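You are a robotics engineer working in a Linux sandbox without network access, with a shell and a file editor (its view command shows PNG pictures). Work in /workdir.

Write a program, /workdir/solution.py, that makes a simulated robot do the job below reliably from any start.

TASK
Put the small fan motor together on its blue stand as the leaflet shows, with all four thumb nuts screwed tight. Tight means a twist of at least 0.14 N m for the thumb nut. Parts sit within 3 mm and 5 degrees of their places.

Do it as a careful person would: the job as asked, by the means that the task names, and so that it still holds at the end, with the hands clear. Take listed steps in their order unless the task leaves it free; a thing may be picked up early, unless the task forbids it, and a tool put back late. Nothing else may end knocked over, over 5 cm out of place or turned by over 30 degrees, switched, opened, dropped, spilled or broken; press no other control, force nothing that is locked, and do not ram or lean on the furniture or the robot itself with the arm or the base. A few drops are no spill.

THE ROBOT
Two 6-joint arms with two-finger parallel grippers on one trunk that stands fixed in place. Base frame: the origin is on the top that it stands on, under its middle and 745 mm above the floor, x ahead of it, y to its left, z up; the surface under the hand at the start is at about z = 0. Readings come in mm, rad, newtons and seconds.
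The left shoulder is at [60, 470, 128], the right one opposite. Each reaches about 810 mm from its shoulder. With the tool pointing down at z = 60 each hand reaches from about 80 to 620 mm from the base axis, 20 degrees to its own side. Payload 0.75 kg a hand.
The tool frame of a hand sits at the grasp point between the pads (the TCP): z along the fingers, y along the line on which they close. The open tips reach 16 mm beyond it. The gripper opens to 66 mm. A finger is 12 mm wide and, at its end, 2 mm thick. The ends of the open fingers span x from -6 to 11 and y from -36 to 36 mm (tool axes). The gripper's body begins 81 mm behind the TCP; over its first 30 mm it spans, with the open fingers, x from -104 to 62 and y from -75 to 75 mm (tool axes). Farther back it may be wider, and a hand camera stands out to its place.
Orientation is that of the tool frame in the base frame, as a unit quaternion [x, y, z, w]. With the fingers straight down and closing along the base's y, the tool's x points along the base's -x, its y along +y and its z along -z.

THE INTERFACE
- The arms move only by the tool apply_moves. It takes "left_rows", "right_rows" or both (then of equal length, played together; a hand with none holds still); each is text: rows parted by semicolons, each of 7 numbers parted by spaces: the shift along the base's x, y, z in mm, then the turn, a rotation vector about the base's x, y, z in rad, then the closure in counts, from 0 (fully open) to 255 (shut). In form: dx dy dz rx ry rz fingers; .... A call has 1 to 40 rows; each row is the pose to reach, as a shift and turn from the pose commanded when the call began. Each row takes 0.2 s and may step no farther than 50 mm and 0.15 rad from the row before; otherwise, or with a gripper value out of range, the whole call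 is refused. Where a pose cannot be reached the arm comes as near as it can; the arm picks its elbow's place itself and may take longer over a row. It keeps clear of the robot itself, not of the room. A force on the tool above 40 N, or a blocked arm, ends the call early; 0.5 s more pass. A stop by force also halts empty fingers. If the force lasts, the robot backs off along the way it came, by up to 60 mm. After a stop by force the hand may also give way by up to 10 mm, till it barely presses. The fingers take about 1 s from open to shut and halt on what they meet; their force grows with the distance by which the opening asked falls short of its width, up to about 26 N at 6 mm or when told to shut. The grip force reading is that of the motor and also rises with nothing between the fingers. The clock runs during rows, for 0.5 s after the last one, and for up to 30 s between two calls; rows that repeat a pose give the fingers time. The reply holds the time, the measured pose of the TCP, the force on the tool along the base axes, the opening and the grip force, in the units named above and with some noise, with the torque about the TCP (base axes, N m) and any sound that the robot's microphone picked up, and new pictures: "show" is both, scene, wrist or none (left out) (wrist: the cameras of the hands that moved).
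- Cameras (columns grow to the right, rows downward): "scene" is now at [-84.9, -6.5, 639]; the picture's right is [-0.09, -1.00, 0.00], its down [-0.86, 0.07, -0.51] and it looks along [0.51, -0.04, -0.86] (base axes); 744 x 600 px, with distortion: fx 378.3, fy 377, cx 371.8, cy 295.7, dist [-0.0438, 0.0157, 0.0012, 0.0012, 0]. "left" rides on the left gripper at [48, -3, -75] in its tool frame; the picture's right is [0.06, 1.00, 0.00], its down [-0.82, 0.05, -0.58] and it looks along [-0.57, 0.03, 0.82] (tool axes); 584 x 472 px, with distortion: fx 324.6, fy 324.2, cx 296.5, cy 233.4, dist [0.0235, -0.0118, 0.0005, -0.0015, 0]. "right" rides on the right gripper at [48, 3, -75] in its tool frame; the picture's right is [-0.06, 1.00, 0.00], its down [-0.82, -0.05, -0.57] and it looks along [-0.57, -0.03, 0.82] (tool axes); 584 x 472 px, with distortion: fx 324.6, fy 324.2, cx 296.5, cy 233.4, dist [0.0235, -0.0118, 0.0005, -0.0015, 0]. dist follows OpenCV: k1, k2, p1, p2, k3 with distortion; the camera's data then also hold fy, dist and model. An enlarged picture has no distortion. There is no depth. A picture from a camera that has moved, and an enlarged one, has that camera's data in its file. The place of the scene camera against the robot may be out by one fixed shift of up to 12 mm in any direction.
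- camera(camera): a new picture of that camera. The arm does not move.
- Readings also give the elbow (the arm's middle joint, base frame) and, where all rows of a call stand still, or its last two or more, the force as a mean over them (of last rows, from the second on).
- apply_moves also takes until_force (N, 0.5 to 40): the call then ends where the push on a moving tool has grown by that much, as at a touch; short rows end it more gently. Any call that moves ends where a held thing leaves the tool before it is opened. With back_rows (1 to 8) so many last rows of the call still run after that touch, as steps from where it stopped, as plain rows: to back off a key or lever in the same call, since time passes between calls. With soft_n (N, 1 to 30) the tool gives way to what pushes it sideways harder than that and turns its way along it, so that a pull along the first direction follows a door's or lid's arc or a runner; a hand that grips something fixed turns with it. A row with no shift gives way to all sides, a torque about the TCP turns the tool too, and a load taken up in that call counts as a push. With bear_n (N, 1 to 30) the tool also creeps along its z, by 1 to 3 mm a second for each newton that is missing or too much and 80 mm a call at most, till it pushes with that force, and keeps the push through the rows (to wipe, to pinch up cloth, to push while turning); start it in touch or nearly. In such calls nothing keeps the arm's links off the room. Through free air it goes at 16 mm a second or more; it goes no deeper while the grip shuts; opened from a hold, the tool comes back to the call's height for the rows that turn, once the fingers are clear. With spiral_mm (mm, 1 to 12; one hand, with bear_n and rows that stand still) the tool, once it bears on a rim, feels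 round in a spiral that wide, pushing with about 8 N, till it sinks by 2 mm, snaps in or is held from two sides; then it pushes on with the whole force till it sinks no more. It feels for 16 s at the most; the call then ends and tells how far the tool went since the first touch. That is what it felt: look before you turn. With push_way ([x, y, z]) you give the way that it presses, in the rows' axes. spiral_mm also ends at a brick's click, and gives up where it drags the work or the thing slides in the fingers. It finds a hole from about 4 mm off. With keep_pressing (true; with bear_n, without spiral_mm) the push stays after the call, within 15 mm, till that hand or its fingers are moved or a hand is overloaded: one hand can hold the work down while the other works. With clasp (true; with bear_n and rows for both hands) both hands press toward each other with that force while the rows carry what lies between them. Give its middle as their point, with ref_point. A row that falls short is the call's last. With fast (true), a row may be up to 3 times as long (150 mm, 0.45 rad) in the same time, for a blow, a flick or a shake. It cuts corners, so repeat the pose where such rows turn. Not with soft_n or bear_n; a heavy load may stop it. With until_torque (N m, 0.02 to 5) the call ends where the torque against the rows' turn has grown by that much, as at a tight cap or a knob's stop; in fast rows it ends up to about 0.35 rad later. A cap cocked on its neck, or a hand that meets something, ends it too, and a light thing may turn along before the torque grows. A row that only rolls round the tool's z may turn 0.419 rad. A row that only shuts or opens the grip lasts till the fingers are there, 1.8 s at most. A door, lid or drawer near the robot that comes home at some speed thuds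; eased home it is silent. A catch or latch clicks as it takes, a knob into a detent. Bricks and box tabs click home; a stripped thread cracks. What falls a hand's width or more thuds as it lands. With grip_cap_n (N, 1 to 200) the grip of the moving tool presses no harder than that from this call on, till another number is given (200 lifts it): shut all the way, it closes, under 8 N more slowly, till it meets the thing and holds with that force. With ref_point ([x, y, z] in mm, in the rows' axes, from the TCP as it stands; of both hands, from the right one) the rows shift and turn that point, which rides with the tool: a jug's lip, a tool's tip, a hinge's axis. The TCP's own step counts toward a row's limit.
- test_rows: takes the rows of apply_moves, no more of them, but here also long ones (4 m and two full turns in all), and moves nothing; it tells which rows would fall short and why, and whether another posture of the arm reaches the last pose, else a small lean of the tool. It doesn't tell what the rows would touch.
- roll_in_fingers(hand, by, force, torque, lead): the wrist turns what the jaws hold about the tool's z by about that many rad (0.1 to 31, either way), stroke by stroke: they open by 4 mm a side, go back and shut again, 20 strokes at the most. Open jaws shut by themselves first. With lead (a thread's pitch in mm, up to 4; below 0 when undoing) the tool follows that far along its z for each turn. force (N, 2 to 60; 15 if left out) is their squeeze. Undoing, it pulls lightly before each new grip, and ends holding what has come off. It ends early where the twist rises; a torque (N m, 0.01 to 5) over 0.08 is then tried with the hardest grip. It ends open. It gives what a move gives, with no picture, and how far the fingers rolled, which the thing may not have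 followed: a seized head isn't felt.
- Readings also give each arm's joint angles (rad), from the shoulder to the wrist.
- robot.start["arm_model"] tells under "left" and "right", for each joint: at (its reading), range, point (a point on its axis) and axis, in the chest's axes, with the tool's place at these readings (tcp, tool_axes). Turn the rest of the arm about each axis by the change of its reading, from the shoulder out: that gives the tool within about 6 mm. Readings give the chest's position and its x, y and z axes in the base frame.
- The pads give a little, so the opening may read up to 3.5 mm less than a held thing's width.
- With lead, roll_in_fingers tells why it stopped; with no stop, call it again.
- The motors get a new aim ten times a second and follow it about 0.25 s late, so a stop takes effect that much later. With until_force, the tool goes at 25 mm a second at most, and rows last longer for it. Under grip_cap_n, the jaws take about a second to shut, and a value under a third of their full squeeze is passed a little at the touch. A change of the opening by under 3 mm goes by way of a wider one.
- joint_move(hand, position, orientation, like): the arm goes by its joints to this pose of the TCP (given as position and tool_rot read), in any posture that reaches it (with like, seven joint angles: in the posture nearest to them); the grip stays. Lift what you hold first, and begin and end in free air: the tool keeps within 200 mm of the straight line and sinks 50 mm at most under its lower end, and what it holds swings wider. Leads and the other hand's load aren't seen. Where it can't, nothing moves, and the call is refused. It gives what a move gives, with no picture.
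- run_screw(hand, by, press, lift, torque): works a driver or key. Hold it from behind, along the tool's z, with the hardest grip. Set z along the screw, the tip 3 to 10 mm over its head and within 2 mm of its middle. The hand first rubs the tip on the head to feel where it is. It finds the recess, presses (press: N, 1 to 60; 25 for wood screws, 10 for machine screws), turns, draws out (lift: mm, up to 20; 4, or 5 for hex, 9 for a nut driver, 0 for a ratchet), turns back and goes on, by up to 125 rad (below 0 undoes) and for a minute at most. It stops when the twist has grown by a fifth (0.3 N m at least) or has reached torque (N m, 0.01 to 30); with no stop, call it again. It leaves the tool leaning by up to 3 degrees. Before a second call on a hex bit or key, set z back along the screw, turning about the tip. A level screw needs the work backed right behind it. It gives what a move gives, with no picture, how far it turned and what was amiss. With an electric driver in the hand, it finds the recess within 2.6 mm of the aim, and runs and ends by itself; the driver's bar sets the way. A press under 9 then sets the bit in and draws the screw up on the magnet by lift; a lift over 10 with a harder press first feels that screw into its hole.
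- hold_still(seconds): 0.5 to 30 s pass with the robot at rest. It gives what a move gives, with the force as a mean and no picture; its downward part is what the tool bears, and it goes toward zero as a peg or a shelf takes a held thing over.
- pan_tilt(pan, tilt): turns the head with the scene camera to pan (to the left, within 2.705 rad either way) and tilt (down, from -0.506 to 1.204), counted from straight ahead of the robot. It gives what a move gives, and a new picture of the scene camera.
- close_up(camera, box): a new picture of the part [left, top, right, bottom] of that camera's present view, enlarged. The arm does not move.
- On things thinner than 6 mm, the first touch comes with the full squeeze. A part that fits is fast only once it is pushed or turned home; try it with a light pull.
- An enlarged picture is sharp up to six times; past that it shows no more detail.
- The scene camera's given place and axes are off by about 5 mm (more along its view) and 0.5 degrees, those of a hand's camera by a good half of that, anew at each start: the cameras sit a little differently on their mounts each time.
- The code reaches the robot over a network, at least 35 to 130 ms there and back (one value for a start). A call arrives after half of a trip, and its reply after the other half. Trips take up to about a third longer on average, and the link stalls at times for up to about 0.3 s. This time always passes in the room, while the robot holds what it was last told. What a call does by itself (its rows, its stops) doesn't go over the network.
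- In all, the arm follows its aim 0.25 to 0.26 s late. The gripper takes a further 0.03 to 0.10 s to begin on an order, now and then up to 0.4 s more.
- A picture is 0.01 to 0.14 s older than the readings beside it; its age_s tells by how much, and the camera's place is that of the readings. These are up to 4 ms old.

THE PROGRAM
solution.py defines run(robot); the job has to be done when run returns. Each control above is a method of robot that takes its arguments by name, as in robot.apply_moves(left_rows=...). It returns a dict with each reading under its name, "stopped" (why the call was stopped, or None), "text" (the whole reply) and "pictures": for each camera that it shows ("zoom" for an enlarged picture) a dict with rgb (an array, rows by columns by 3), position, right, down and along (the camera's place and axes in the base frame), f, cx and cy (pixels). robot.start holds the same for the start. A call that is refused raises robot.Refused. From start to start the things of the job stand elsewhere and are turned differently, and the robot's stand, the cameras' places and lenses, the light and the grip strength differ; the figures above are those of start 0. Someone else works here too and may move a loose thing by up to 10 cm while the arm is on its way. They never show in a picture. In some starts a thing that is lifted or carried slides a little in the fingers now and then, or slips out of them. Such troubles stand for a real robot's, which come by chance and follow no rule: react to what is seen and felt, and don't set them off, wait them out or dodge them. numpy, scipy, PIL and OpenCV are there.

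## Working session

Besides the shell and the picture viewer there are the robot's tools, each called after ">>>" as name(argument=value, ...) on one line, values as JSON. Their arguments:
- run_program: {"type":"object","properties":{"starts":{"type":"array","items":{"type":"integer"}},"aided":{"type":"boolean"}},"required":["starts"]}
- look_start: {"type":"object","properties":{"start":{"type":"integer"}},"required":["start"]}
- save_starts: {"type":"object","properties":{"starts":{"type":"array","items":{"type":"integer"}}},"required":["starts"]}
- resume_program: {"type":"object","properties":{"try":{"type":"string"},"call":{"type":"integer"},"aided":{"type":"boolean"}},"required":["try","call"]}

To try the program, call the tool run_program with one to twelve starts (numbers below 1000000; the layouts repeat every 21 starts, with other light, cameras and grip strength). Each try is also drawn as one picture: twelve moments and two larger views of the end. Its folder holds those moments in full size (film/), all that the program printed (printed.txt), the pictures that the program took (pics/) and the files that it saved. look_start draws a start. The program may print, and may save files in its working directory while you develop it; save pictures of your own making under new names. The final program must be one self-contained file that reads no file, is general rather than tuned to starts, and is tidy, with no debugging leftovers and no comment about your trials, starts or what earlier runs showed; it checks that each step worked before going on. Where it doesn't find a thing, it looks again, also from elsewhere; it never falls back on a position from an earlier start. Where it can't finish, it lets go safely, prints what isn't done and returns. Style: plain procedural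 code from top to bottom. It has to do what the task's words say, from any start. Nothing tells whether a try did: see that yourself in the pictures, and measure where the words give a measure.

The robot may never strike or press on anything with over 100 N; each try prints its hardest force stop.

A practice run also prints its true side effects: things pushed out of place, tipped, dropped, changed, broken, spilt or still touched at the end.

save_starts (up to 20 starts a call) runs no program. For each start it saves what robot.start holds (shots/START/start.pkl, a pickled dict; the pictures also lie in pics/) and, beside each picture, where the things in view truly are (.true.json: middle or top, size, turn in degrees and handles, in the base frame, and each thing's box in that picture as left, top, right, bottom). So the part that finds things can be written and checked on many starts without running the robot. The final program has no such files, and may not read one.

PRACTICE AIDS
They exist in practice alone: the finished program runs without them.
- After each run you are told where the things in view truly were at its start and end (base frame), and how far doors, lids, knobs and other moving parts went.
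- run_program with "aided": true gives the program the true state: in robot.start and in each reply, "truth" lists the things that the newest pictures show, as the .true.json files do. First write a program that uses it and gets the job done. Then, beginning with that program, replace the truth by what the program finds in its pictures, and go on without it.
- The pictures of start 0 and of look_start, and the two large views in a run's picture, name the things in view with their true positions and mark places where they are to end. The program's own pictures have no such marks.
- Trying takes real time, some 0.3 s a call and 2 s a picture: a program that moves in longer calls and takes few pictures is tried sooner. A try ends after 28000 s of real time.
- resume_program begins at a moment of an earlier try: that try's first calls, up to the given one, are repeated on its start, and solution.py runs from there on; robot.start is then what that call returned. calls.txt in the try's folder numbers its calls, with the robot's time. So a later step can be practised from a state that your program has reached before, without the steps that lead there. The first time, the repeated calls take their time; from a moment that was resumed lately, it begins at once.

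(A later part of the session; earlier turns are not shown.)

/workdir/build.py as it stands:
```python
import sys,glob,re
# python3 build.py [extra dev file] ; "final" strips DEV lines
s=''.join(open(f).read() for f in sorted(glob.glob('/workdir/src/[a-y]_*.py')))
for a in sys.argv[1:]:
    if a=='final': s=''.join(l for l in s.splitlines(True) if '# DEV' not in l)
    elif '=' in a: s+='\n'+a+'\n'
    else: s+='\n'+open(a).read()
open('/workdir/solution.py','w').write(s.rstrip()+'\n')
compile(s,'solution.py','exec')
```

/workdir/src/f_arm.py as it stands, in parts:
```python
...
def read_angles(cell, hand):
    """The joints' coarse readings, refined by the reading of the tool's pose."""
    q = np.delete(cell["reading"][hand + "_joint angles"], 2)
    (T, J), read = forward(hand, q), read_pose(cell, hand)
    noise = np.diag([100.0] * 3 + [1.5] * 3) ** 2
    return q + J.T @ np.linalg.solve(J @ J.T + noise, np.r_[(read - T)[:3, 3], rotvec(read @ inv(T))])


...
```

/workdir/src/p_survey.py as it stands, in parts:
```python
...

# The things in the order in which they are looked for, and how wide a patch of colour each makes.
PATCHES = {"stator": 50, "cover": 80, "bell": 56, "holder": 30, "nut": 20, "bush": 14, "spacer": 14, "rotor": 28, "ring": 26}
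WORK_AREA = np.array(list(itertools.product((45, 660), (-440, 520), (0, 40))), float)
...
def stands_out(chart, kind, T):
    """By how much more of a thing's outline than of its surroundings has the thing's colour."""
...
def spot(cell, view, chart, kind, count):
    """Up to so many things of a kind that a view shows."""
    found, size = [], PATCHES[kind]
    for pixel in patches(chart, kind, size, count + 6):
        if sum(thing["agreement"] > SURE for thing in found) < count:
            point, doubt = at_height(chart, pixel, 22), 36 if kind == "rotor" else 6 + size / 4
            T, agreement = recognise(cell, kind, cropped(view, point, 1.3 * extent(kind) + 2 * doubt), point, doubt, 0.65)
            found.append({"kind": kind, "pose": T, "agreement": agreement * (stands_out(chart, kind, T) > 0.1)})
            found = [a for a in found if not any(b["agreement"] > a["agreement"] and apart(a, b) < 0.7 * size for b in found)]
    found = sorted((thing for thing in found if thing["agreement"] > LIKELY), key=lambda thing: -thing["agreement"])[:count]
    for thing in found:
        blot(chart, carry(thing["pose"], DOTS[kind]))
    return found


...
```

```bash
cd /workdir && cat src/m_put.py src/n_nut.py src/f_arm.py
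```

```text
# ---------------------------------------------------------------- putting a part on the motor

NUDGES = [0 * EZ, 0 * EZ, *(1.3 * AROUND[::3]), *(2.4 * AROUND[1::2])]


def goal_of(cell, hand, step, turn, z):
    """The pose that the held part is to have at a height; the shaft's lean counts for what goes over it."""
    share = np.clip((z - 40) / (SHAFT_TOP - 45), 0, 1) * (step["mouths"][0] > STUD_TOP)
    return cell[hand]["drift"] @ shifted(home(cell, step, z, turn), cell["stand"][:3, :2] @ cell["shaft"] * share)


def enter(cell, hand, step, turn, mouth):
    """Gets the held part through a mouth. If it lands on the rim, it is lifted and aimed anew."""
    arm, fold = cell[hand], PARTS[step["kind"]]["fold"]
    first, least = mouth == step["mouths"][0], 1.0 if step["kind"] == "nut" else 2.3
    for tries, nudge in enumerate(NUDGES):
        poise(cell, hand, arm["grip"], goal_of(cell, hand, step, turn, mouth), 7, first and tries % 4 == 0)
        see_motor(cell, hand, mouth > STUD_TOP)
        see_held(cell, hand)
        goal = shifted(goal_of(cell, hand, step, turn, mouth), nudge)
        steady(cell, hand, arm["grip"], goal, 0.45 if first else 0.7, fold)
        depth = 6 - stroke(cell, hand, arm["grip"], goal[2, 3] - 6)
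        if -2 < depth < least:
            depth = 9 - stroke(cell, hand, arm["grip"], goal[2, 3] - 9)
        log(cell, "ENTER", step["kind"], mouth, "try", tries, "depth %.1f" % depth, where(cell, hand))  # DEV
        if depth > least and (step["kind"] != "nut" or depth < 4.5):
            return
    raise RuntimeError("the %s doesn't go on" % step["kind"])


def lower(cell, hand, step, turn):
    """Slides the held part down to its seat in short moves, and wiggles it where it sticks."""
    arm, z = cell[hand], release_height(step)
    bottom, stuck = goal_of(cell, hand, step, turn, z)[2, 3], 0
    left = height_of(cell, hand, arm["grip"]) - bottom
    while left > 1.3 and stuck < 4:
        if left > 8:
            glide(cell, hand, goal_of(cell, hand, step, turn, z + max(4, left - 11)) @ inv(arm["grip"]), 4)
        else:
            stroke(cell, hand, arm["grip"], bottom - (1 if z > step["seat"] else 4) - stuck)
        before, left = left, height_of(cell, hand, arm["grip"]) - bottom
        if left > 1.3 and before - left < 1.5:
            stuck += 1
            play(cell, hand, shaken(arm["aim"], np.array([0, 0, 0, 0.025 * (-1) ** stuck, 0.025, 0.03]), 6))
            left = height_of(cell, hand, arm["grip"]) - bottom
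    see_held(cell, hand)
    left = height_of(cell, hand, arm["grip"]) - bottom
    log(cell, "LOWERED", step["kind"], "left %.1f" % left, "stuck", stuck, where(cell, hand))  # DEV
    if left > 6:
        raise RuntimeError("the %s sticks %.0f mm above its seat" % (step["kind"], left))


def put_on(cell, hand, step, turn):
    top = motor_dots(cell)[:, 2].max() - BOARD_TOP
    travel(cell, hand, home(cell, step, top + 22, turn) @ inv(cell[hand]["grip"]))
    cell["begun"] = step
    see_held(cell, hand)
    for mouth in step["mouths"]:
        enter(cell, hand, step, turn, mouth)
    if step["kind"] == "nut":
        cell[hand]["holds"] = None
        roll_to(cell, hand, FULL_ROLL)
        screw(cell, hand, step)
    else:
        lower(cell, hand, step, turn)
    let_go(cell, hand)


# ---------------------------------------------------------------- screwing a thumb nut down

TIPS = frame((0.7, 0, TIP[2]), pointing(0, 0))
ROLL_STIFFNESS, ROLL_FRICTION = 9.0, 0.045
TIGHT, WELL_TIGHT = 0.16, 0.2


def roll_to(cell, hand, angle):
    """Turns the last joint alone; a growing angle screws a nut on."""
    play(cell, hand, [np.r_[cell[hand]["aim"][:5], SIDE[hand] * angle]])


def twist(cell, hand):
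    """The torque on what the fingers hold, in N m, from how far the last joint trails its aim."""
    return ROLL_STIFFNESS * SIDE[hand] * (cell[hand]["aim"] - read_angles(cell, hand))[5] - ROLL_FRICTION


def see_nut(cell, hand, step, z):
    """Looks at a nut that is about so high on its stud. Gives its pose and its height."""
    T = cell[hand]["drift"] @ home(cell, step, z)
    view = look(cell, hand, carry(T, 17 * EZ), 20)
    view = behind_motor(cell, view, cell[hand]["drift"])
    seen, agreement = track(SHAPES["nut"], T, view, belief(T, (2, 2, 1), 0.001), 6)
    draw(cell, view, SHAPES["nut"], seen, "nut")  # DEV
    log(cell, "nut %.2f" % agreement, (seen - T)[:2, 3], "z %.1f" % (z + (seen - T)[2, 3]), "in hand", carry(inv(view["tool"]) @ seen, 17 * EZ))  # DEV
    if agreement < 0.33:
        raise RuntimeError("the nut is not on its stud")
    return seen, z + (seen - T)[2, 3]


def centre_on(cell, hand, nut, tips):
    """Sets the open fingers round a nut, with their tips so high above its foot."""
    z = nut[2, 3] + tips
    for tries in range(3):
        if abs(height_of(cell, hand, TIPS) - z) > 1.2 + 0.3 * tries:
            stroke(cell, hand, TIPS, z + 8)
            stroke(cell, hand, TIPS, z, height_of(cell, hand, TIPS) > z + 3)
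    goal = frame((*nut[:2, 3], z), rot(heading(tool_pose(cell, hand) @ TIPS) * EZ))
    steady(cell, hand, TIPS, goal, 0.8, False)


def run_down(cell, hand, checks, idle):
    """One stroke of the wrist, in so many parts. Tells whether the twist rose, as it does on the seat."""
    set_fingers(cell, hand, 13)
    for angle in np.linspace(-FULL_ROLL, FULL_ROLL, checks + 1)[1:]:
        roll_to(cell, hand, angle)
        log(cell, "  run %.1f twist %.3f" % (angle, twist(cell, hand)), cell["reading"][hand + "_torque"][2], opening(cell, hand))  # DEV
        if twist(cell, hand) > np.median(idle) + 0.06:
            return True
        idle.append(twist(cell, hand))
    return False


def tighten(cell, hand):
    """Turns a seated nut in small steps with the hardest grip. Gives the largest twist that it bore."""
    set_fingers(cell, hand, 0)
    most = 0.0
    for angle in -FULL_ROLL + np.r_[0.03:0.7:0.04]:
        roll_to(cell, hand, angle)
        most = max(most, twist(cell, hand))
        log(cell, "  tighten %.2f twist %.3f" % (angle, twist(cell, hand)), cell["reading"][hand + "_torque"][2], opening(cell, hand))  # DEV
        if most > WELL_TIGHT or opening(cell, hand) < 17:
            break
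    return most


def screw(cell, hand, step, z=115.0):
    """Runs a nut down stroke by stroke from a height, and tightens it."""
    idle, seated = [0.02], False
    for _ in range(14):
        roll_to(cell, hand, SIDE[hand] * read_angles(cell, hand)[5])
        set_fingers(cell, hand, 25, 3)
        roll_to(cell, hand, -FULL_ROLL)
        nut, z = see_nut(cell, hand, step, np.clip(z, step["seat"], release_height(step)))
        centre_on(cell, hand, nut, 13 if seated else np.clip(124.5 - z, 12, 14))
        if not seated:
            seated = run_down(cell, hand, 1 if z > step["seat"] + 2.2 and len(idle) < 4 else 7, idle)
        elif tighten(cell, hand) > TIGHT and z < step["seat"] + 2:
            log(cell, "TIGHT", step["at"])  # DEV
            cell["tight"].append(step)
            return
        else:
            seated = twist(cell, hand) > np.median(idle) + 0.04
    raise RuntimeError("a nut doesn't get tight")


def resume_nut(cell, step, z):
    """Goes back to a nut that is on its stud but not yet tight."""
    grasp, points = plain_grasp("nut", 0), obstacles(cell)
    cost, hand, turn = min((place_cost(cell, hand, step, grasp, turn, points), hand, turn) for hand in SIDE for turn in TURNS)
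    if cost == np.inf:
        raise RuntimeError("no hand reaches a nut")
    cell[hand]["drift"] = frame()
    travel(cell, hand, home(cell, step, SHAFT_TOP + 10, turn) @ grasp, 28)
    goal = home(cell, step, z + 14, turn)
    poise(cell, hand, TIPS, goal, 14, True)
    steady(cell, hand, TIPS, goal, 0.7, False)
    stroke(cell, hand, TIPS, goal[2, 3])
    screw(cell, hand, step, z)
    let_go(cell, hand)


# ---------------------------------------------------------------- moving an arm
# "cell" holds the robot, its latest readings and all that is known of the arms and the things.
# An arm's errors are six joint offsets, a shift of its base, and a shift and turn of its camera.

FRICTION = np.array([2.5, 0, 0, 3, 3, 3]) * 1e-3
ERROR_SIZES = np.array([0.02] * 3 + [0.04] * 3 + [8.0] * 3 + [0.4] * 3 + [0.003] * 3)
FULL_OPENING = 66.0


def ask(cell, control, **arguments):
    reply = getattr(cell["robot"], control)(**arguments)
    cell["reading"].update(reply)
    return reply


def read_pose(cell, hand):
    reading = cell["reading"]
    return frame(reading[hand + "_position"], Rotation.from_quat(reading[hand + "_tool_rot"]).as_matrix())


def read_angles(cell, hand):
    """The joints' coarse readings, refined by the reading of the tool's pose."""
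    q = np.delete(cell["reading"][hand + "_joint angles"], 2)
    (T, J), read = forward(hand, q), read_pose(cell, hand)
    noise = np.diag([100.0] * 3 + [1.5] * 3) ** 2
    return q + J.T @ np.linalg.solve(J @ J.T + noise, np.r_[(read - T)[:3, 3], rotvec(read @ inv(T))])


def opening(cell, hand):
    return cell["reading"][hand + "_gripper_width"]


def corrected(hand, q, errors):
    return shifted(forward(hand, q + errors[:6])[0], errors[6:9])


def tool_pose(cell, hand):
    """Where the tool truly is."""
    return corrected(hand, read_angles(cell, hand), cell[hand]["errors"])


def angles_for(cell, hand, T):
    """What the joints read when the tool truly is at the pose."""
    errors = cell[hand]["errors"]
    return backward(hand, shifted(T, -errors[6:9])) - errors[:6]


def sag(hand, q):
    """How far beyond its place each joint is to be aimed so that it bears the arm's weight."""
    T, J = forward(hand, q)
    lever = J[2] + np.cross(J[3:].T, -90 * T[:3, 2])[:, 2]
    lever[1:3] -= 126 * np.sin(q[1] + q[2]) + np.array([382 * np.sin(q[1] + CROOK), 0])
    return lever * np.array([0, 2.1, 2.0, 9, 6, 0]) * 1e-5


def friction(cell, hand, q):
    """How far each moving joint trails its aim. That of shoulder and elbow grows with their load."""
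    return FRICTION + cell[hand]["drag"] * (np.abs(sag(hand, q)) + 0.004) * [0, 1, 1, 0, 0, 0]


def resting_aim(cell, hand, q):
    return q + sag(hand, q) + cell[hand]["bias"]


def jump(cell, hand, q):
    """Goes by the joints to a posture in free air, after which the arm's aim is known exactly."""
    q = q + sag(hand, q)
    aim = forward(hand, q)[0]
    reply = ask(cell, "joint_move", hand=hand, position=aim[:3, 3].tolist(), like=np.insert(q, 2, 0).tolist(),
                orientation=Rotation.from_matrix(aim[:3, :3]).as_quat().tolist())
    cell[hand]["aim"], cell[hand]["aim unsure"] = q, False
    heed_stop(cell, hand, reply)


def heed_stop(cell, hand, reply):
    if reply["stopped"]:
        for each in SIDE:
            cell[each]["aim unsure"] = True
        cell[hand]["aim"] = read_angles(cell, hand)
        raise RuntimeError(reply["stopped"])


def row_share(hand, a, b):
    """The step between two aims as a share of the longest that a row may take."""
    if np.abs(a - b)[:5].max() < 1e-9:
        return abs(a[5] - b[5]) / 0.41
    A, B = forward(hand, a)[0], forward(hand, b)[0]
    return max(norm((B - A)[:3, 3]) / 46, norm(rotvec(B @ inv(A))) / 0.14)


def play(cell, hand, aims, width=None):
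    """Takes the arm through a list of joint aims, a row or more for each, with the fingers at an opening."""
    arm = cell[hand]
    arm["width"] = arm["width"] if width is None else min(width, FULL_OPENING)
    counts = round(255 * (1 - arm["width"] / FULL_OPENING))
    aims = [q for a, b in zip([arm["aim"], *aims], aims) for q in np.linspace(a, b, int(row_share(hand, a, b)) + 2)[1:]]
    for first in range(0, len(aims), 40):
        start = forward(hand, arm["aim"])[0]
        rows = ["%.3f %.3f %.3f %.6f %.6f %.6f %d" % (*(T - start)[:3, 3], *rotvec(T @ inv(start)), counts)
                for T in (forward(hand, q)[0] for q in aims[first:first + 40])]
        reply = ask(cell, "apply_moves", **{hand + "_rows": "; ".join(rows)})
        arm["aim"] = aims[first + len(rows) - 1]
        heed_stop(cell, hand, reply)


def set_fingers(cell, hand, width, rows=2):
    play(cell, hand, [cell[hand]["aim"]] * rows, width)


def reach(cell, hand, T):
    """Angles for a pose, and by how much the tool has to lean outwards to get its tips there."""
    tip = carry(T, TIP)
    axis = unit(np.cross(tip - SHOULDER[hand], EZ))
    for slant in np.r_[0:0.12:0.005, 0.12:1.2:0.02]:
        q = angles_for(cell, hand, turned(T, slant * axis, tip) if slant else T)
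        if q[2] > LOWEST[2] and q[4] < HIGHEST[4]:
            break
    return q, slant


def straight(cell, hand, A, B, step):
    """Angles that take the tool in a line from one pose to another, both included."""
    count = int(max(norm((B - A)[:3, 3]) / step, norm(rotvec(B @ inv(A))) / min(0.12, step / 200))) + 2
    path = np.unwrap([reach(cell, hand, between(A, B, share))[0] for share in np.linspace(0, 1, count)], axis=0)
    return list(path.clip(-3.1, 3.1))


def follow(cell, hand, path, width=None):
    """Takes the soft joints along a path of angles, aiming ahead against their weight and friction."""
    before = read_angles(cell, hand)
    lead, aims = cell[hand]["aim"] - resting_aim(cell, hand, before), []
    for q in path:
        most = friction(cell, hand, q)
        lead = np.clip(np.clip(lead, -most, most) + 5 * (q - before), -most, most)
        aims.append(resting_aim(cell, hand, q) + lead)
        before = q
    play(cell, hand, aims, width)


def glide(cell, hand, T, step):
    """Moves the tool in a straight line to a pose, by so many mm a row."""
    follow(cell, hand, straight(cell, hand, tool_pose(cell, hand), T, step)[1:])


def shaken(aim, size, count=10):
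    """Aims that swing about one aim by less and less, which frees the joints from their friction."""
    return [aim + size * (-1) ** k * (1 - k / count) for k in range(count + 1)]


def relax(cell, hand, q):
    """Brings all joints to rest at a posture in free air, and notes how far they hang from their aims."""
    play(cell, hand, shaken(resting_aim(cell, hand, q), np.array([14, 28, -28, 24, 24, 24]) * 1e-3))
    cell[hand]["bias"] += 0.6 * (q - read_angles(cell, hand))


# ---------------------------------------------------------------- fine moves
# The last millimetres are gone by the shoulder alone, on its arc, while friction locks the other
# joints. "held" is the frame that is to arrive, given in the tool's axes.

def on_arc(cell, hand, q, held, z):
    """Turns the shoulder of a posture till the held frame is at a height. Gives angles, pose and rates."""
    q, errors = q.copy(), cell[hand]["errors"]
    for _ in range(4):
        T, J = forward(hand, q + errors[:6])
        J[:3] += np.cross(J[3:].T, T[:3, :3] @ held[:3, 3]).T
        T = shifted(T, errors[6:9]) @ held
        q[1] += (z - T[2, 3]) / J[2, 1]
    return q, T, J


def height_of(cell, hand, held):
    return (tool_pose(cell, hand) @ held)[2, 3]


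def stroke(cell, hand, held, z, free=False):
    """Moves or presses the held frame to a height. In free air this also measures the shoulder's friction."""
    arm, now = cell[hand], read_angles(cell, hand)
    q = on_arc(cell, hand, now, held, z)[0]
    trail = np.sign(q[1] - now[1]) * friction(cell, hand, q)[1]
    aim = arm["aim"].copy()
    aim[1] = resting_aim(cell, hand, q)[1] + trail
    play(cell, hand, [*np.linspace(arm["aim"], aim, 5)[1:], aim, aim])
    if free:
        arm["drag"] = np.clip(arm["drag"] * (1 + 0.7 * (q[1] - read_angles(cell, hand)[1]) / trail), 0.2, 1.6)
    return height_of(cell, hand, held) - z


def poise(cell, hand, held, goal, above, calm):
    """Comes to rest with the held frame so many mm above its goal, on the shoulder's arc."""
    q = on_arc(cell, hand, reach(cell, hand, goal @ inv(held))[0], held, goal[2, 3] + above + 9)[0]
    glide(cell, hand, corrected(hand, q, cell[hand]["errors"]), 7)
    if calm:
        relax(cell, hand, q)
    short = stroke(cell, hand, held, goal[2, 3] + above, height_of(cell, hand, held) > goal[2, 3] + above + 3)
    log(cell, "poise short %.1f drag %.2f" % (short, cell[hand]["drag"]), "bias", cell[hand]["bias"] * 1e3, "q", q)  # DEV


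def steady(cell, hand, held, goal, within, fold):
    """Sets the wrist so that the shoulder's arc takes the held frame to its goal, in heading too if fold."""
    arm, joints = cell[hand], [1, 3, 4, 5]
    weights = np.array([10, 10, 10, 60, 60, 100 if fold else 5])
    for tries in range(10):
        q = read_angles(cell, hand)
        _, T, J = on_arc(cell, hand, q, held, goal[2, 3])
        off = np.r_[(goal - T)[:3, 3], rotvec(goal @ inv(T))]
        change = np.zeros(6)
        change[joints] = np.linalg.lstsq(J[:, joints] * weights[:, None], off * weights, rcond=None)[0]
        slack = 1 + 0.08 * tries
        wrong = np.abs(change) * [0, 0, 0, *np.linalg.norm(J[:2, 3:5], axis=0), 30 if fold else 5] > 0.7 * within * slack
        if tries == 9 or not wrong.any() or (norm(off[:2]) < within * slack and (not fold or abs(off[5]) < within * slack / 40)):
            log(cell, "steady", tries, off[:2], off[3:] / DEG)  # DEV
            return
        q = q + wrong * change.clip(-0.08, 0.08)
        play(cell, hand, shaken(np.where(wrong, resting_aim(cell, hand, q), arm["aim"]), wrong * 0.02))
        arm["bias"][3:] = (arm["bias"] + 0.4 * wrong * (q - read_angles(cell, hand)))[3:].clip(-0.01, 0.01)
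```

```bash
cd /workdir && cat src/c_parts.py src/g_look.py src/h_room.py src/i_plan.py
```

```text
# ---------------------------------------------------------------- the motor's parts and the fingers
# Each part has its origin in the middle of its foot, with z up.

BOARD_TOP = 9.0
STUDS = [(24.0, 24.0), (-24.0, 24.0), (-24.0, -24.0), (24.0, -24.0)]
STUD_TOP, SHAFT_TOP = 118.0, 152.0


def vents(at, length, z):
    return join(*[hole(3.05, z, x=s * at, ry=length) for s in (1, -1)],
                *[hole(length, z, y=s * at, ry=3.05) for s in (1, -1)])


def stud_holes(z):
    return join(*[hole(2.74, z, x, y, step=0.8) for x, y in STUDS])


def solid_only(shape):
    return {**shape, "creases": [], "uprights": []}


STAND = join(block(54.7, 69.7, 1, 0, 15.8, bevel=1, step=3, rims=(0.2, 0.7)),
             block(31.7, 47.8, 1, 15.8, 30.2, bevel=1, step=3, rims=(0.2, 0.7)),
             block(29, 29, 5.2, 30.2, 38, bevel=0.1, rims=(0.3, 1)), vents(21, 8.05, 38), hole(7.36, 38),
             *[rod(5, 38, 58, x, y, rims=(0, 1), step=1.5) for x, y in STUDS],
             *[rod(2.27, 58, STUD_TOP, x, y, bevel=1.2, rims=(0, 1), step=1.3) for x, y in STUDS],
             *[block(7, 10, 0.5, 38, 40.6, 0, y) for y in (36, -36)])
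SHAPES = {
    "bush": tube(7, 14.2, 4.18, 0.62, 1.0),
    "ring": tube(13, 9.5, 7.64, 1.0, 1.0),
    "spacer": tube(7, 9.5, 4.24, 0.6, 1.0),
    "stator": join(block(29, 29, 5.3, 7, 27, bevel=0.1, step=1.5), stud_holes(27), hole(15.4, 27, weight=0.4),
                   hole(21, 0.3, weight=0), {**rod(24.8, 27, 34.8, bevel=3, rims=(0, 0.4), sides=False), "solids": []},
                   *[solid_only(rod(4.6, 0.5, 33.5, *(21 * way[:2]))) for way in AROUND]),
    "rotor": join(rod(4, 0, 14, bevel=1, step=1, rims=(1, 0)), rod(6.4, 14, 24.3, step=1, rims=(1, 0)),
                  rod(15, 24.3, 43.9, bevel=1, step=1), rod(4, 43.9, 118.2, bevel=1, step=1, rims=(0, 1))),
    "bell": join(block(29, 29, 5.2, 10, 18, bevel=0.1, step=1.5), stud_holes(18), vents(21, 8.05, 18),
                 hole(7.36, 18), *[rod(5, 0, 10, x, y, rims=(1, 0), step=1.2) for x, y in STUDS]),
    "cover": join(rod(43.75, 0.5, 13.9, bevel=0.6), rod(11.4, 13.9, 25.5, bevel=0.6, step=1, rims=(0, 1)),
                  hole(4.83, 25.5), stud_holes(13.9), vents(31, 8.7, 13.9)),
    "nut": join(rod(5.15, 0.3, 12.8, bevel=1.2, step=0.7, rims=(1, 0)), rod(9.8, 12.8, 22, bevel=0.6, step=0.8),
                hole(3.33, 22, step=0.5)),
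    "holder": tube(16, 16.2, 4.3, 1.0, 1.0),
}
BOARD = block(135, 310, 1, -BOARD_TOP, 0, bevel=0.5, step=5, rims=(0.5, 1))

# For each part: its radius and height, into how many like turns it repeats (0: it is round), and its
# grip: the height of the finger tips, the opening before and after, and the favoured tilt in degrees.
PARTS = {kind: dict(zip(("radius", "height", "fold", "tips", "open", "shut", "tilt"), row)) for kind, row in {
    "bush": (7, 14.2, 0, 5.8, 32, 13.2, 20),
    "ring": (13, 9.5, 0, 1.5, 44, 24.6, 20),
    "spacer": (7, 9.5, 0, 1.5, 32, 12.9, 20),
    "stator": (39, 34.5, 4, 11.0, 66, 57.8, 10),
    "rotor": (15, 118.2, 0, 80.0, 40, 7.5, 20),
    "bell": (39, 18, 4, 8.0, 66, 57.7, 10),
    "cover": (44, 25.5, 4, 15.5, 46, 23.2, 20),
    "nut": (10, 22, 0, 11.5, 38, 18.8, 0)}.items()}

# The leaflet's steps: the part, where it goes on the stand, the heights of its foot at which it has
# to enter a hole or pass over a rod, and the height at which it is home.
STEPS = [dict(zip(("kind", "at", "mouths", "seat"), row)) for row in (
    ("bush", (0, 0), (38,), 34),
    ("ring", (0, 0), (48,), 38),
    ("stator", (0, 0), (111,), 51),
    ("rotor", (0, 0), (54,), 34.5),
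    ("spacer", (0, 0), (152,), 78.5),
    ("bell", (0, 0), (142, 118), 78),
    ("bush", (0, 0), (152, 96), 92),
    ("ring", (0, 0), (152, 106), 96),
    ("cover", (0, 0), (140, 110), 96),
    *[("nut", stud, (118,), 110) for stud in STUDS])]
TIP = np.array([3.45, 0.0, 16.4])


def fingers(width):
    """The two fingers in the tool's axes, at an opening; their solids are a little too large."""
    edges, solids = [], []
    for side in (1, -1):
        mirror = np.array([1, side, 1])
        back, front = np.array([-1.5, width / 2 - 0.1, 16.3]), np.array([8.4, width / 2, 16.4])
        for start, run, count in ((back, front - back, 14), (back, 36 * np.array([-0.367, 0.102, -1]), 36),
                                  (front + 1.37 * EY, 30 * np.array([0.193, 0.454, -1]), 36)):
            P = (start + run * (np.arange(count)[:, None] + 0.5) / count) * mirror
            edges.append(creases(P, unit(run * mirror), -EZ, -EZ, 0.0, 1.0))
        faces = (((-1, 0, 0.367), back), ((1, 0, 0.193), front), ((0, -1, -0.102), front),
                 ((0, 1, 0.454), front + 1.37 * EY), ((0, 0, 1), front), ((0, 0, -1), -81 * EZ), ((0, 1, 0), front + 27 * EY))
        knuckle = (((1, 0, 0), 29 * EX), ((-1, 0, 0), 0 * EX), ((0, -1, 0), front + 5 * EY),
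                   ((0, 1, 0), front + 27 * EY), ((0.66, 0, 0.75), (19, 0, -33)), ((0, 0, -1), -58 * EZ))
        solids += [np.array([[*(np.array(n) * mirror), np.dot(n, p) + 0.5] for n, p in planes])
                   for planes in (faces, knuckle)]
    return {"creases": edges, "uprights": [], "solids": solids}


# ---------------------------------------------------------------- looking through a hand's camera

COARSE = (14, 10, 8, 5, 3, 2, 1.5)


def new_arm(cell, hand):
    """What is known of an arm at first. The camera's true seat follows from where it sees the fingers."""
    view = make_view(cell["robot"].start["pictures"][hand])
    view["pose"] = seat = inv(read_pose(cell, hand)) @ view["given"]
    shape = {**fingers(opening(cell, hand)), "solids": []}
    T, agreement = max((fit(shape, slide(shape, frame(seat[:3, 2] * depth), view, 8)[0], [view],
                            belief(frame(), 4, 0.006), COARSE) for depth in (-5, 0, 5)), key=lambda found: found[1])
    return {"seat": inv(T) @ seat if agreement > 0.6 else seat, "lens": {key: view[key] for key in ("f", "c", "rgb")},
            "errors": np.zeros(15), "sightings": [], "bias": np.zeros(6), "drag": 0.8, "width": FULL_OPENING,
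            "aim": read_angles(cell, hand), "aim unsure": True, "parked": False, "holds": None, "grip": frame(), "drift": frame()}


def camera_seat(arm, errors):
    return arm["seat"] @ frame(errors[9:12], rot(errors[12:]))


def enlarged(cell, camera, lens, point, radius):
    """An enlarged view of what lies within a radius of a point."""
    height, width = lens["rgb"].shape[:2]
    half = np.clip(lens["f"] * radius / norm(point - lens["pose"][:3, 3]), height / 12, height / 2 - 1)
    half = half * np.array([width / height, 1])
    middle = np.clip(project(lens, point), half, [width, height] - half)
    reply = ask(cell, "close_up", camera=camera, box=np.r_[middle - half, middle + half].tolist())
    return make_view(reply["pictures"]["zoom"], lens["pose"])


def look(cell, hand, point, radius):
    arm, T = cell[hand], tool_pose(cell, hand)
    view = enlarged(cell, hand, {**arm["lens"], "pose": T @ camera_seat(arm, arm["errors"])}, point, radius)
    view["screens"] = placed_solids(fingers(opening(cell, hand)), T)
    view["tool"], view["angles"] = T, read_angles(cell, hand)
    log(cell, "creep", (view["given"] - read_pose(cell, hand) @ frame((48, 3 * SIDE[hand], -75)))[:3, 3], (tool_pose(cell, hand) - T)[:3, 3])  # DEV
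    return view


def learn_errors(cell, hand):
    """Finds the arm's errors that best explain where its camera has seen the stand."""
    arm, middle = cell[hand], 70 * EZ

    def misses(scaled):
        errors, out = scaled * ERROR_SIZES, []
        for q, seen in arm["sightings"][:6] + arm["sightings"][6:][-12:]:
            off = inv(cell["stand"]) @ corrected(hand, q, errors) @ camera_seat(arm, errors) @ seen
            miss = np.r_[(carry(off, middle) - middle) / 0.3, rotvec(off) / 0.002]
            out.append(miss / (1 + miss @ miss / 25) ** 0.25)
        return np.concatenate(out + [scaled])

    arm["errors"] = least_squares(misses, arm["errors"] / ERROR_SIZES, method="lm", ftol=1e-4).x * ERROR_SIZES


def sight_stand(cell, hand, doubt):
    """Looks at the stand, which is expected within so many mm, and improves the arm's model with it."""
    S = cell["stand"]
    view = look(cell, hand, carry(S, 50 * EZ), 90)
    rolls = (-0.05, 0, 0.05) if doubt > 10 else (0,)
    guesses = [slide(STAND, turned(S, view["pose"][:3, 2] * roll, S[:3, 3]), view, doubt, 4)[0] for roll in rolls]
    T, agreement = max((fit(STAND, guess, [view], belief(S, 20, 0.2), COARSE) for guess in guesses),
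                       key=lambda found: found[1])
    log(cell, "stand", hand, round(agreement, 2), carry(T, 70 * EZ) - carry(S, 70 * EZ), rotvec(T @ inv(S)) / DEG)  # DEV
    if agreement > 0.5:
        cell[hand]["sightings"].append((view["angles"], inv(view["pose"]) @ T))
        learn_errors(cell, hand)
    return agreement > 0.5


def pointing(bearing, tilt):
    """The tool's axes with the fingers closing level and leaning out towards a bearing."""
    return rot(bearing * EZ) @ rot((np.pi - tilt) * EY)


def bearing_of(hand, point):
    return float(np.arctan2(*(point - SHOULDER[hand])[1::-1]))


# ---------------------------------------------------------------- what is in the way
# Obstacles are points. A finger is a convex solid, given for a shut hand, and the hand's body is boxes.

FINGER = np.array([[-1, 0, 0.367, 7.5], [1, 0, 0.327, 13.8], [0, -1, -0.102, -1.7], [0, 1, 0.454, 8.8], [0, 0, 1, 16.4],
                   [1, 0, -0.27, 42.5], [-1, 0, -0.17, 34.6], [0, 1, 0, 27], [0, 0, -1, 81]])
FINGER /= np.linalg.norm(FINGER[:, :3], axis=1, keepdims=True)
BODY = np.array([[(-17, -77, -103), (22, 77, -78)], [(-40, -36, -140), (31, 36, -88)], [(22, -12, -97), (62, 12, -73)],
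                 [(-110, -24, -143), (-40, 24, -98)], [(-40, -40, -235), (40, 40, -140)]], float)
BODY_CORNERS = np.array([corner for box in BODY for corner in itertools.product(*box.T)])


def dots(shape):
    """Points on a shape's edges and sides, a few mm apart."""
    P = np.vstack([c[:, :3] for c in shape["creases"]]
                  + [[x, y, z] + r * AROUND for x, y, r, z0, z1, *_ in shape["uprights"] for z in np.r_[z0:z1:4.0]])
    P = P[np.argsort(-np.abs(P[:, 2] - P[:, 2].mean()))]
    return P[np.unique(np.round(P / 3.5), axis=0, return_index=True)[1]]


DOTS = {kind: dots(shape) for kind, shape in {**SHAPES, "stand": STAND}.items()}
OWN_DOTS = np.vstack([[0, 0, z] + (50 if z < 30 else 32) * AROUND for z in range(10, 620, 18)]
                     + [[*at[:2], z] + (105 if z < 30 else 75) * AROUND for at in SHOULDER.values() for z in (20, 60, 100, 140)])


def levelled(T):
    return frame((*T[:2, 3], BOARD_TOP), rot(heading(T) * EZ))


def floor_at(cell, points, margin=0.0):
    local = np.abs(carry(inv(cell["board"]), points))
    return BOARD_TOP * ((local[..., 0] < 135 + margin) & (local[..., 1] < 310 + margin))


def home(cell, step, z=None, turn=0.0):
    """The pose of a step's part on the motor, at its seat or with its foot at another height."""
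    return cell["stand"] @ frame((*step["at"], step["seat"] if z is None else z), rot(turn * EZ))


def motor_dots(cell):
    return np.vstack([carry(cell["stand"], DOTS["stand"])] + [carry(home(cell, step), DOTS[step["kind"]]) for step in cell["fitted"]])


def obstacles(cell, but=None):
    return np.vstack([OWN_DOTS, cell["leaflet"], cell["heaps"], motor_dots(cell)]
                     + [carry(thing["pose"], DOTS[thing["kind"]]) for thing in cell["loose"] if thing is not but])


def tip_corners(width):
    return np.array([(x, y, TIP[2]) for x in (-1.5, 8.4) for y in (-width / 2, width / 2)])


def clearance(cell, hand, T, q, width, points, load=None):
    """The least room between the points or the floor and the arm's lower parts, with a load (kind, grip)."""
    wrist = carry(T, -HAND_LENGTH * EZ)
    elbow = SHOULDER[hand] + UPPER_ARM * rot(SIDE[hand] * q[0] * EZ) @ rot((q[1] + CROOK) * EY)[:, 2]
    high = points[points[:, 2] > min(wrist[2], elbow[2]) - 70] - wrist
    along = unit(elbow - wrist)
    gaps = [np.linalg.norm(high - (high @ along).clip(0, FOREARM)[:, None] * along, axis=1).min(initial=99) - 40]
    corners = carry(T, BODY_CORNERS)
    gaps.append((corners[:, 2] - floor_at(cell, corners, 8)).min() - 2)
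    local = carry(inv(T), points)
    near = local[(np.abs(local - [-24, 0, -110]) < [116, 117, 157]).all(1)]
    gaps += [np.maximum(low - near, near - high).max(1).min(initial=99) - 3 for low, high in BODY]
    near[:, 1] = np.abs(near[:, 1]) - width / 2
    gaps.append((near @ FINGER[:, :3].T - FINGER[:, 3]).max(1).min(initial=99))
    if load:
        part, local = PARTS[load[0]], carry(inv(load[1]), local)
        beside = np.hypot(local[:, 0], local[:, 1]) - part["radius"]
        gaps.append(np.maximum(beside, np.abs(local[:, 2] - part["height"] / 2) - part["height"] / 2).min())
        gaps.append(carry(T @ load[1], DOTS[load[0]])[:, 2].min() - BOARD_TOP)
    return min(gaps)


def load_of(cell, hand):
    return cell[hand]["holds"] and (cell[hand]["holds"], cell[hand]["grip"])


def eased(hand, path):
    """The same path in rows that begin and end slowly."""
    gone = np.cumsum([0] + [row_share(hand, a, b) + 1e-6 for a, b in zip(path, path[1:])])
    u = np.linspace(0, 1, int(1.65 * gone[-1]) + 3)[1:]
    u = gone[-1] * (u - 0.55 * np.sin(2 * np.pi * u) / (2 * np.pi))
    return list(np.transpose([np.interp(u, gone, angles) for angles in np.transpose(path)])) if gone[-1] > 0.02 else []


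def travel(cell, hand, B, width=None):
    """Rises as far as is needed to pass over what is in the way, swings across and sinks to a pose."""
    arm, points, ways = cell[hand], obstacles(cell), []
    if arm["aim unsure"]:
        if not arm["parked"]:
            glide(cell, hand, shifted(tool_pose(cell, hand), max(15, 200 - tool_pose(cell, hand)[2, 3]) * EZ), 12)
        jump(cell, hand, np.clip(read_angles(cell, hand), LOWEST, HIGHEST))
    A, widest = tool_pose(cell, hand), max(opening(cell, hand), width or 0)
    for z in np.arange(min(A[2, 3], B[2, 3], 340), 341, 20):
        A1, B1 = (shifted(T, max(0, z - T[2, 3]) * EZ) for T in (A, B))
        up, down = straight(cell, hand, A, A1, 25), straight(cell, hand, B, B1, 25)[::-1]
        across = np.linspace(up[-1], down[0], int(np.abs(up[-1] - down[0]) @ [20, 15, 12, 7, 7, 4]) + 2)
        poses = [corrected(hand, q, arm["errors"]) for q in across]
        room = min(min(clearance(cell, hand, T, q, widest, points, load_of(cell, hand)), carry(T, TIP)[2] - BOARD_TOP)
                   for T, q in zip(poses, across))
        ways.append((min(room, 20) - z / 100, room, up, across, down))
        if room > 20:
            break
    _, room, *legs = max(ways, key=lambda way: way[0])
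    log(cell, "travel", hand, "to", B[:3, 3], "room %.0f" % room, "z %.0f" % z)  # DEV
    if room < 0:
        raise RuntimeError("the %s arm finds no free way" % hand)
    arm["parked"], arm["bias"] = False, 0.3 * arm["bias"]
    follow(cell, hand, [q for leg in legs for q in eased(hand, leg)] + [legs[2][-1]], width)


def parking_pose(hand):
    return frame((250, -430 * SIDE[hand], 300), pointing(0, 0))


def park(cell, hand):
    if not cell[hand]["parked"]:
        travel(cell, hand, parking_pose(hand))
        cell[hand]["parked"] = True


# ---------------------------------------------------------------- choosing hands and grips
# A grasp is the tool's pose in a part's axes; a grip is the part's pose in the tool's axes.

TURNS = np.arange(24) * 15 * DEG
TILTS = (0, 10, 20, 28, 35, 41, 50, -20, -40)
FULL_ROLL = 2.8
RELAY_COST = 30.0


def pose_cost(cell, hand, T, width, points, slant=0.0, margin=0.0, load=None):
    """How awkward and tight a pose is; infinite where it can't be had with the slant that is allowed."""
    if norm(carry(T, -HAND_LENGTH * EZ) - SHOULDER[hand]) > 625 + 220 * slant:
        return np.inf
    q, needed = reach(cell, hand, T)
    if needed > slant or (q < LOWEST).any() or (q > HIGHEST).any():
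        return np.inf
    room = clearance(cell, hand, T, q, width, points, load) - margin
    if room < 0.5:
        return np.inf
    return (60 / (min(room, 15) + 1) - 3.75 + 10 * needed / DEG + 12 * max(0, 1 - q[2]) + 60 * max(0, 0.55 - q[4])
            + 3 * q[3] ** 2 + 0.4 * q[5] ** 2)


def plain_grasp(kind, tilt, turn=0.0):
    R = pointing(turn, tilt * DEG)
    across = -R @ [1.0 if kind == "nut" else TIP[0], 0, 12]
    return frame((*across[:2], PARTS[kind]["tips"] - (tip_corners(0) @ R[2]).min()), R)


def release_height(step):
    """The spacer's seat lies inside the winding, so it is let go just above and slides home."""
    return step["seat"] + {"spacer": 6.0, "nut": 5.7}.get(step["kind"], 0.0)


def place_cost(cell, hand, step, grasp, turn, points):
    kind, cost = step["kind"], 0.0
    if kind == "nut":
        T = home(cell, step, release_height(step), turn) @ grasp
        if abs(reach(cell, hand, T)[0][5] + SIDE[hand] * (FULL_ROLL - 0.1)) > 0.2:
            return np.inf
        return pose_cost(cell, hand, T, 19, points[points[:, 2] < STUD_TOP], 9 * DEG)
    for z, spread in ((release_height(step) + 2, 6), (step["mouths"][0] + 5, 1)):
        T = home(cell, step, z, turn) @ grasp
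        if cost < np.inf:
            above = points[points[:, 2] > carry(T, tip_corners(0))[:, 2].min()]
            cost += pose_cost(cell, hand, T, PARTS[kind]["shut"] + spread, above, DEG)
    return cost


def pick_cost(cell, hand, thing, grasp, width, points):
    """The cost of taking a thing with a grasp from an opening, and that grasp, raised as the floor demands."""
    part, T = PARTS[thing["kind"]], thing["pose"] @ grasp
    if T[2, 2] > -0.55:
        return np.inf, grasp
    tips = carry(T, np.vstack([tip_corners(width), tip_corners(part["shut"])]))
    rise = max(0.0, (floor_at(cell, tips, 1.5) + 0.7 - tips[:, 2]).max())
    T = shifted(T, rise * EZ)
    cost = rise ** 2 + pose_cost(cell, hand, T, width, points) if rise < 6 else np.inf
    if cost < np.inf:
        cost += pose_cost(cell, hand, shifted(T, 35 * EZ), width, points, 6 * DEG) / 10
    return cost, inv(thing["pose"]) @ T


def grip_turns(kind):
    return range(0, 24, 6 if kind in ("stator", "bell") else 1)


def place_options(cell, steps):
    """For each hand and tilt, the cost of placing at each turn of the hand about the part."""
    kind, points = steps[0]["kind"], obstacles(cell)
    options = {}
    for hand, tilt in itertools.product(SIDE, TILTS[:1 if kind == "nut" else 7]):
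        costs = np.full(24, np.inf)
        for k in grip_turns(kind):
            costs[k] = min(place_cost(cell, hand, step, plain_grasp(kind, tilt), TURNS[k], points) for step in steps)
        options[hand, tilt] = costs + 1.2 * max(0, tilt - 35)
    return options


def plan_pick(cell, things, options, relay=True):
    """The best way to take one of the things: straight to the motor, or else to a free spot first."""
    kind, plans = things[0]["kind"], []
    part, fold = PARTS[kind], 6 if PARTS[kind]["fold"] else 1
    roundabout = min(costs.min() for costs in options.values()) + RELAY_COST if relay else np.inf
    widths = {part["open"], min(part["open"], part["shut"] + 9)}
    for thing, hand, tilt, k, width in itertools.product(things, SIDE, TILTS, grip_turns(kind), widths):
        direct = options[hand, tilt][k % fold::fold].min() if (hand, tilt) in options else np.inf
        cost = min(direct, roundabout) + 0.2 * abs(tilt - part["tilt"]) + 6 * (width < part["open"]) + 2 * cell[hand]["parked"]
        plans.append({"thing": thing, "hand": hand, "tilt": tilt, "turn": TURNS[k], "width": width,
                      "direct": direct <= roundabout, "cost": cost})
    best, points = {"cost": np.inf}, {id(thing): obstacles(cell, thing) for thing in things}
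    for plan in sorted(plans, key=lambda plan: plan["cost"]):
        if plan["cost"] >= best["cost"]:
            break
        thing, grasp = plan["thing"], plain_grasp(kind, plan["tilt"], plan["turn"])
        cost, grasp = pick_cost(cell, plan["hand"], thing, grasp, plan["width"], points[id(thing)])
        T = thing["pose"] @ grasp
        cost += plan["cost"] + sum(12 for U in cell["failed grips"] if norm((T - U)[:3, 3]) < 12 and norm(rotvec(T @ inv(U))) < 0.3)
        if cost < best["cost"]:
            best = {**plan, "cost": cost, "grasp": grasp}
    return best


def plan_place(cell, hand, steps):
    """The step and the turn at which the part in the hand is best put on, if there is one."""
    points, grasp = obstacles(cell), inv(cell[hand]["grip"])
    turns = TURNS[::6] if PARTS[steps[0]["kind"]]["fold"] else TURNS
    cost, step, turn = min(((place_cost(cell, hand, step, grasp, turn, points), step, turn) for step in steps for turn in turns),
                           key=lambda option: option[0])
    log(cell, "place", hand, step["at"], round(turn / DEG), "cost %.1f" % cost)  # DEV
    return (step, turn) if cost < np.inf else None


def plan_relay(cell, hand, steps):
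    """A pose on a free, level spot at which to stand the held part, so that it can be taken again better."""
    kind, grasp, points = cell[hand]["holds"], inv(cell[hand]["grip"]), obstacles(cell)
    radius, options = PARTS[kind]["radius"], place_options(cell, steps)
    taker = min(options, key=lambda option: options[option].min() + 4 * (option[0] != hand))[0]
    spots = np.array(list(itertools.product(np.r_[130:500:12.0], np.r_[-330:400:12.0], [0.0])))
    spots = spots[floor_at(cell, spots, radius + 20) == floor_at(cell, spots, -radius - 12)]
    spots[:, 2] = floor_at(cell, spots)
    room = cKDTree(points[:, :2]).query(spots[:, :2])[0] - radius
    tall = cKDTree(points[points[:, 2] > 70, :2]).query(spots[:, :2])[0]
    merit = room.clip(max=50) + tall.clip(max=130) / 3 - np.linalg.norm(spots - tool_pose(cell, hand)[:3, 3], axis=1) / 50
    for each in (hand, taker):
        merit -= (np.abs(np.linalg.norm((spots - SHOULDER[each])[:, :2], axis=1) - 410) - 110).clip(0) / 2
    merit[room < 15] = -np.inf
    choices = []
    while len(choices) < 8 and merit.max() > -np.inf and not any(cost < 15 for cost, _ in choices):
        spot = spots[np.argmax(merit)]
        merit[np.linalg.norm(spots - spot, axis=1) < 45] = -np.inf
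        cost, pose = min(((pose_cost(cell, hand, pose @ grasp, PARTS[kind]["shut"] + 10, points), pose)
                          for pose in (frame(spot, rot(turn * EZ)) for turn in TURNS)), key=lambda choice: choice[0])
        if cost < np.inf:
            onward = plan_pick(cell, [{"kind": kind, "pose": pose}], options, relay=False)["cost"]
            cost += min(onward - min(options[option].min() for option in options if option[0] == taker), 200) if onward < np.inf else 200
        choices.append((cost, pose))
    cost, pose = min(choices, key=lambda choice: choice[0], default=(np.inf, None))
    log(cell, "relay", hand, "->", taker, "at", pose[:3, 3], "cost %.1f" % cost, len(choices))  # DEV
    if cost == np.inf:
        raise RuntimeError("there is no free spot for the %s" % kind)
    return pose


def watch(cell, hand, point, turn=0.0, distance=190.0, tilt=10):
    """Takes the empty hand to where its camera sees a point from above, turned so far from the arm's line."""
    points, seat, choices = obstacles(cell), cell[hand]["seat"][:3, 3], []
    for farther, aside, steep in itertools.product((0, 40, 90), (0, -0.5, 0.5, -1, 1), (-10, 0, 10, 20, 30, 40)):
        R = pointing(bearing_of(hand, point) + turn + aside, steep * DEG)
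        T = frame(point - R @ (seat + (distance + farther) * rot(-22 * DEG * EY)[:, 2]), R)
        choices.append((farther / 8 + 8 * abs(aside) + abs(steep - tilt) / 4, T))
    best = (np.inf, None)
    for cost, T in sorted(choices, key=lambda choice: choice[0]):
        if cost < best[0]:
            best = min(best, (cost + pose_cost(cell, hand, T, FULL_OPENING, points, margin=18), T), key=lambda choice: choice[0])
    if best[1] is None:
        raise RuntimeError("the %s hand can't get a view of %s" % (hand, np.round(point)))
    park(cell, OTHER[hand])
    travel(cell, hand, best[1], FULL_OPENING)
```

```bash
cd /workdir && python3 - <<'E'
import re
p='src/p_survey.py';s=open(p).read()
s=s.replace('''# The things in the order in which they are looked for, and how wide a patch of colour each makes.
PATCHES = {"stator": 50, "cover": 80, "bell": 56, "holder": 30, "nut": 20, "bush": 14, "spacer": 14, "rotor": 28, "ring": 26}''',
'''# The things in the order in which they are looked for, and how wide and how clear a patch of colour each makes.
PATCHES = {"stator": (50, 0.1), "cover": (80, 0.5), "bell": (56, 0.4), "holder": (30, 0.5), "nut": (20, 0.12),
           "bush": (14, 0.5), "spacer": (14, 0.45), "rotor": (28, 0.35), "ring": (26, 0.5)}''')
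s=s.replace("found, size = [], PATCHES[kind]","found, (size, clearness) = [], PATCHES[kind]")
s=s.replace("(stands_out(chart, kind, T) > 0.1)","(stands_out(chart, kind, T) > clearness)")
open(p,'w').write(s)
p='src/g_look.py';s=open(p).read()
s=re.sub(r'    log\(cell, "creep".*\n','',s);open(p,'w').write(s)
p='src/f_arm.py';s=open(p).read()
s=s.replace('np.clip(arm["drag"] * (1 + 0.7 * (q[1] - read_angles(cell, hand)[1]) / trail), 0.2, 1.6)','np.clip(arm["drag"] * np.clip(1 + 0.7 * (q[1] - read_angles(cell, hand)[1]) / trail, 0.6, 1.3), 0.2, 1.6)')
open(p,'w').write(s)
E
python3 build.py dev/z.py && ls runs | tail -3 && df -h /workdir | tail -1
```

```text
023_start0
023_start11
023_start3
/dev/vda        252G  2.9G   79G   4% /
```

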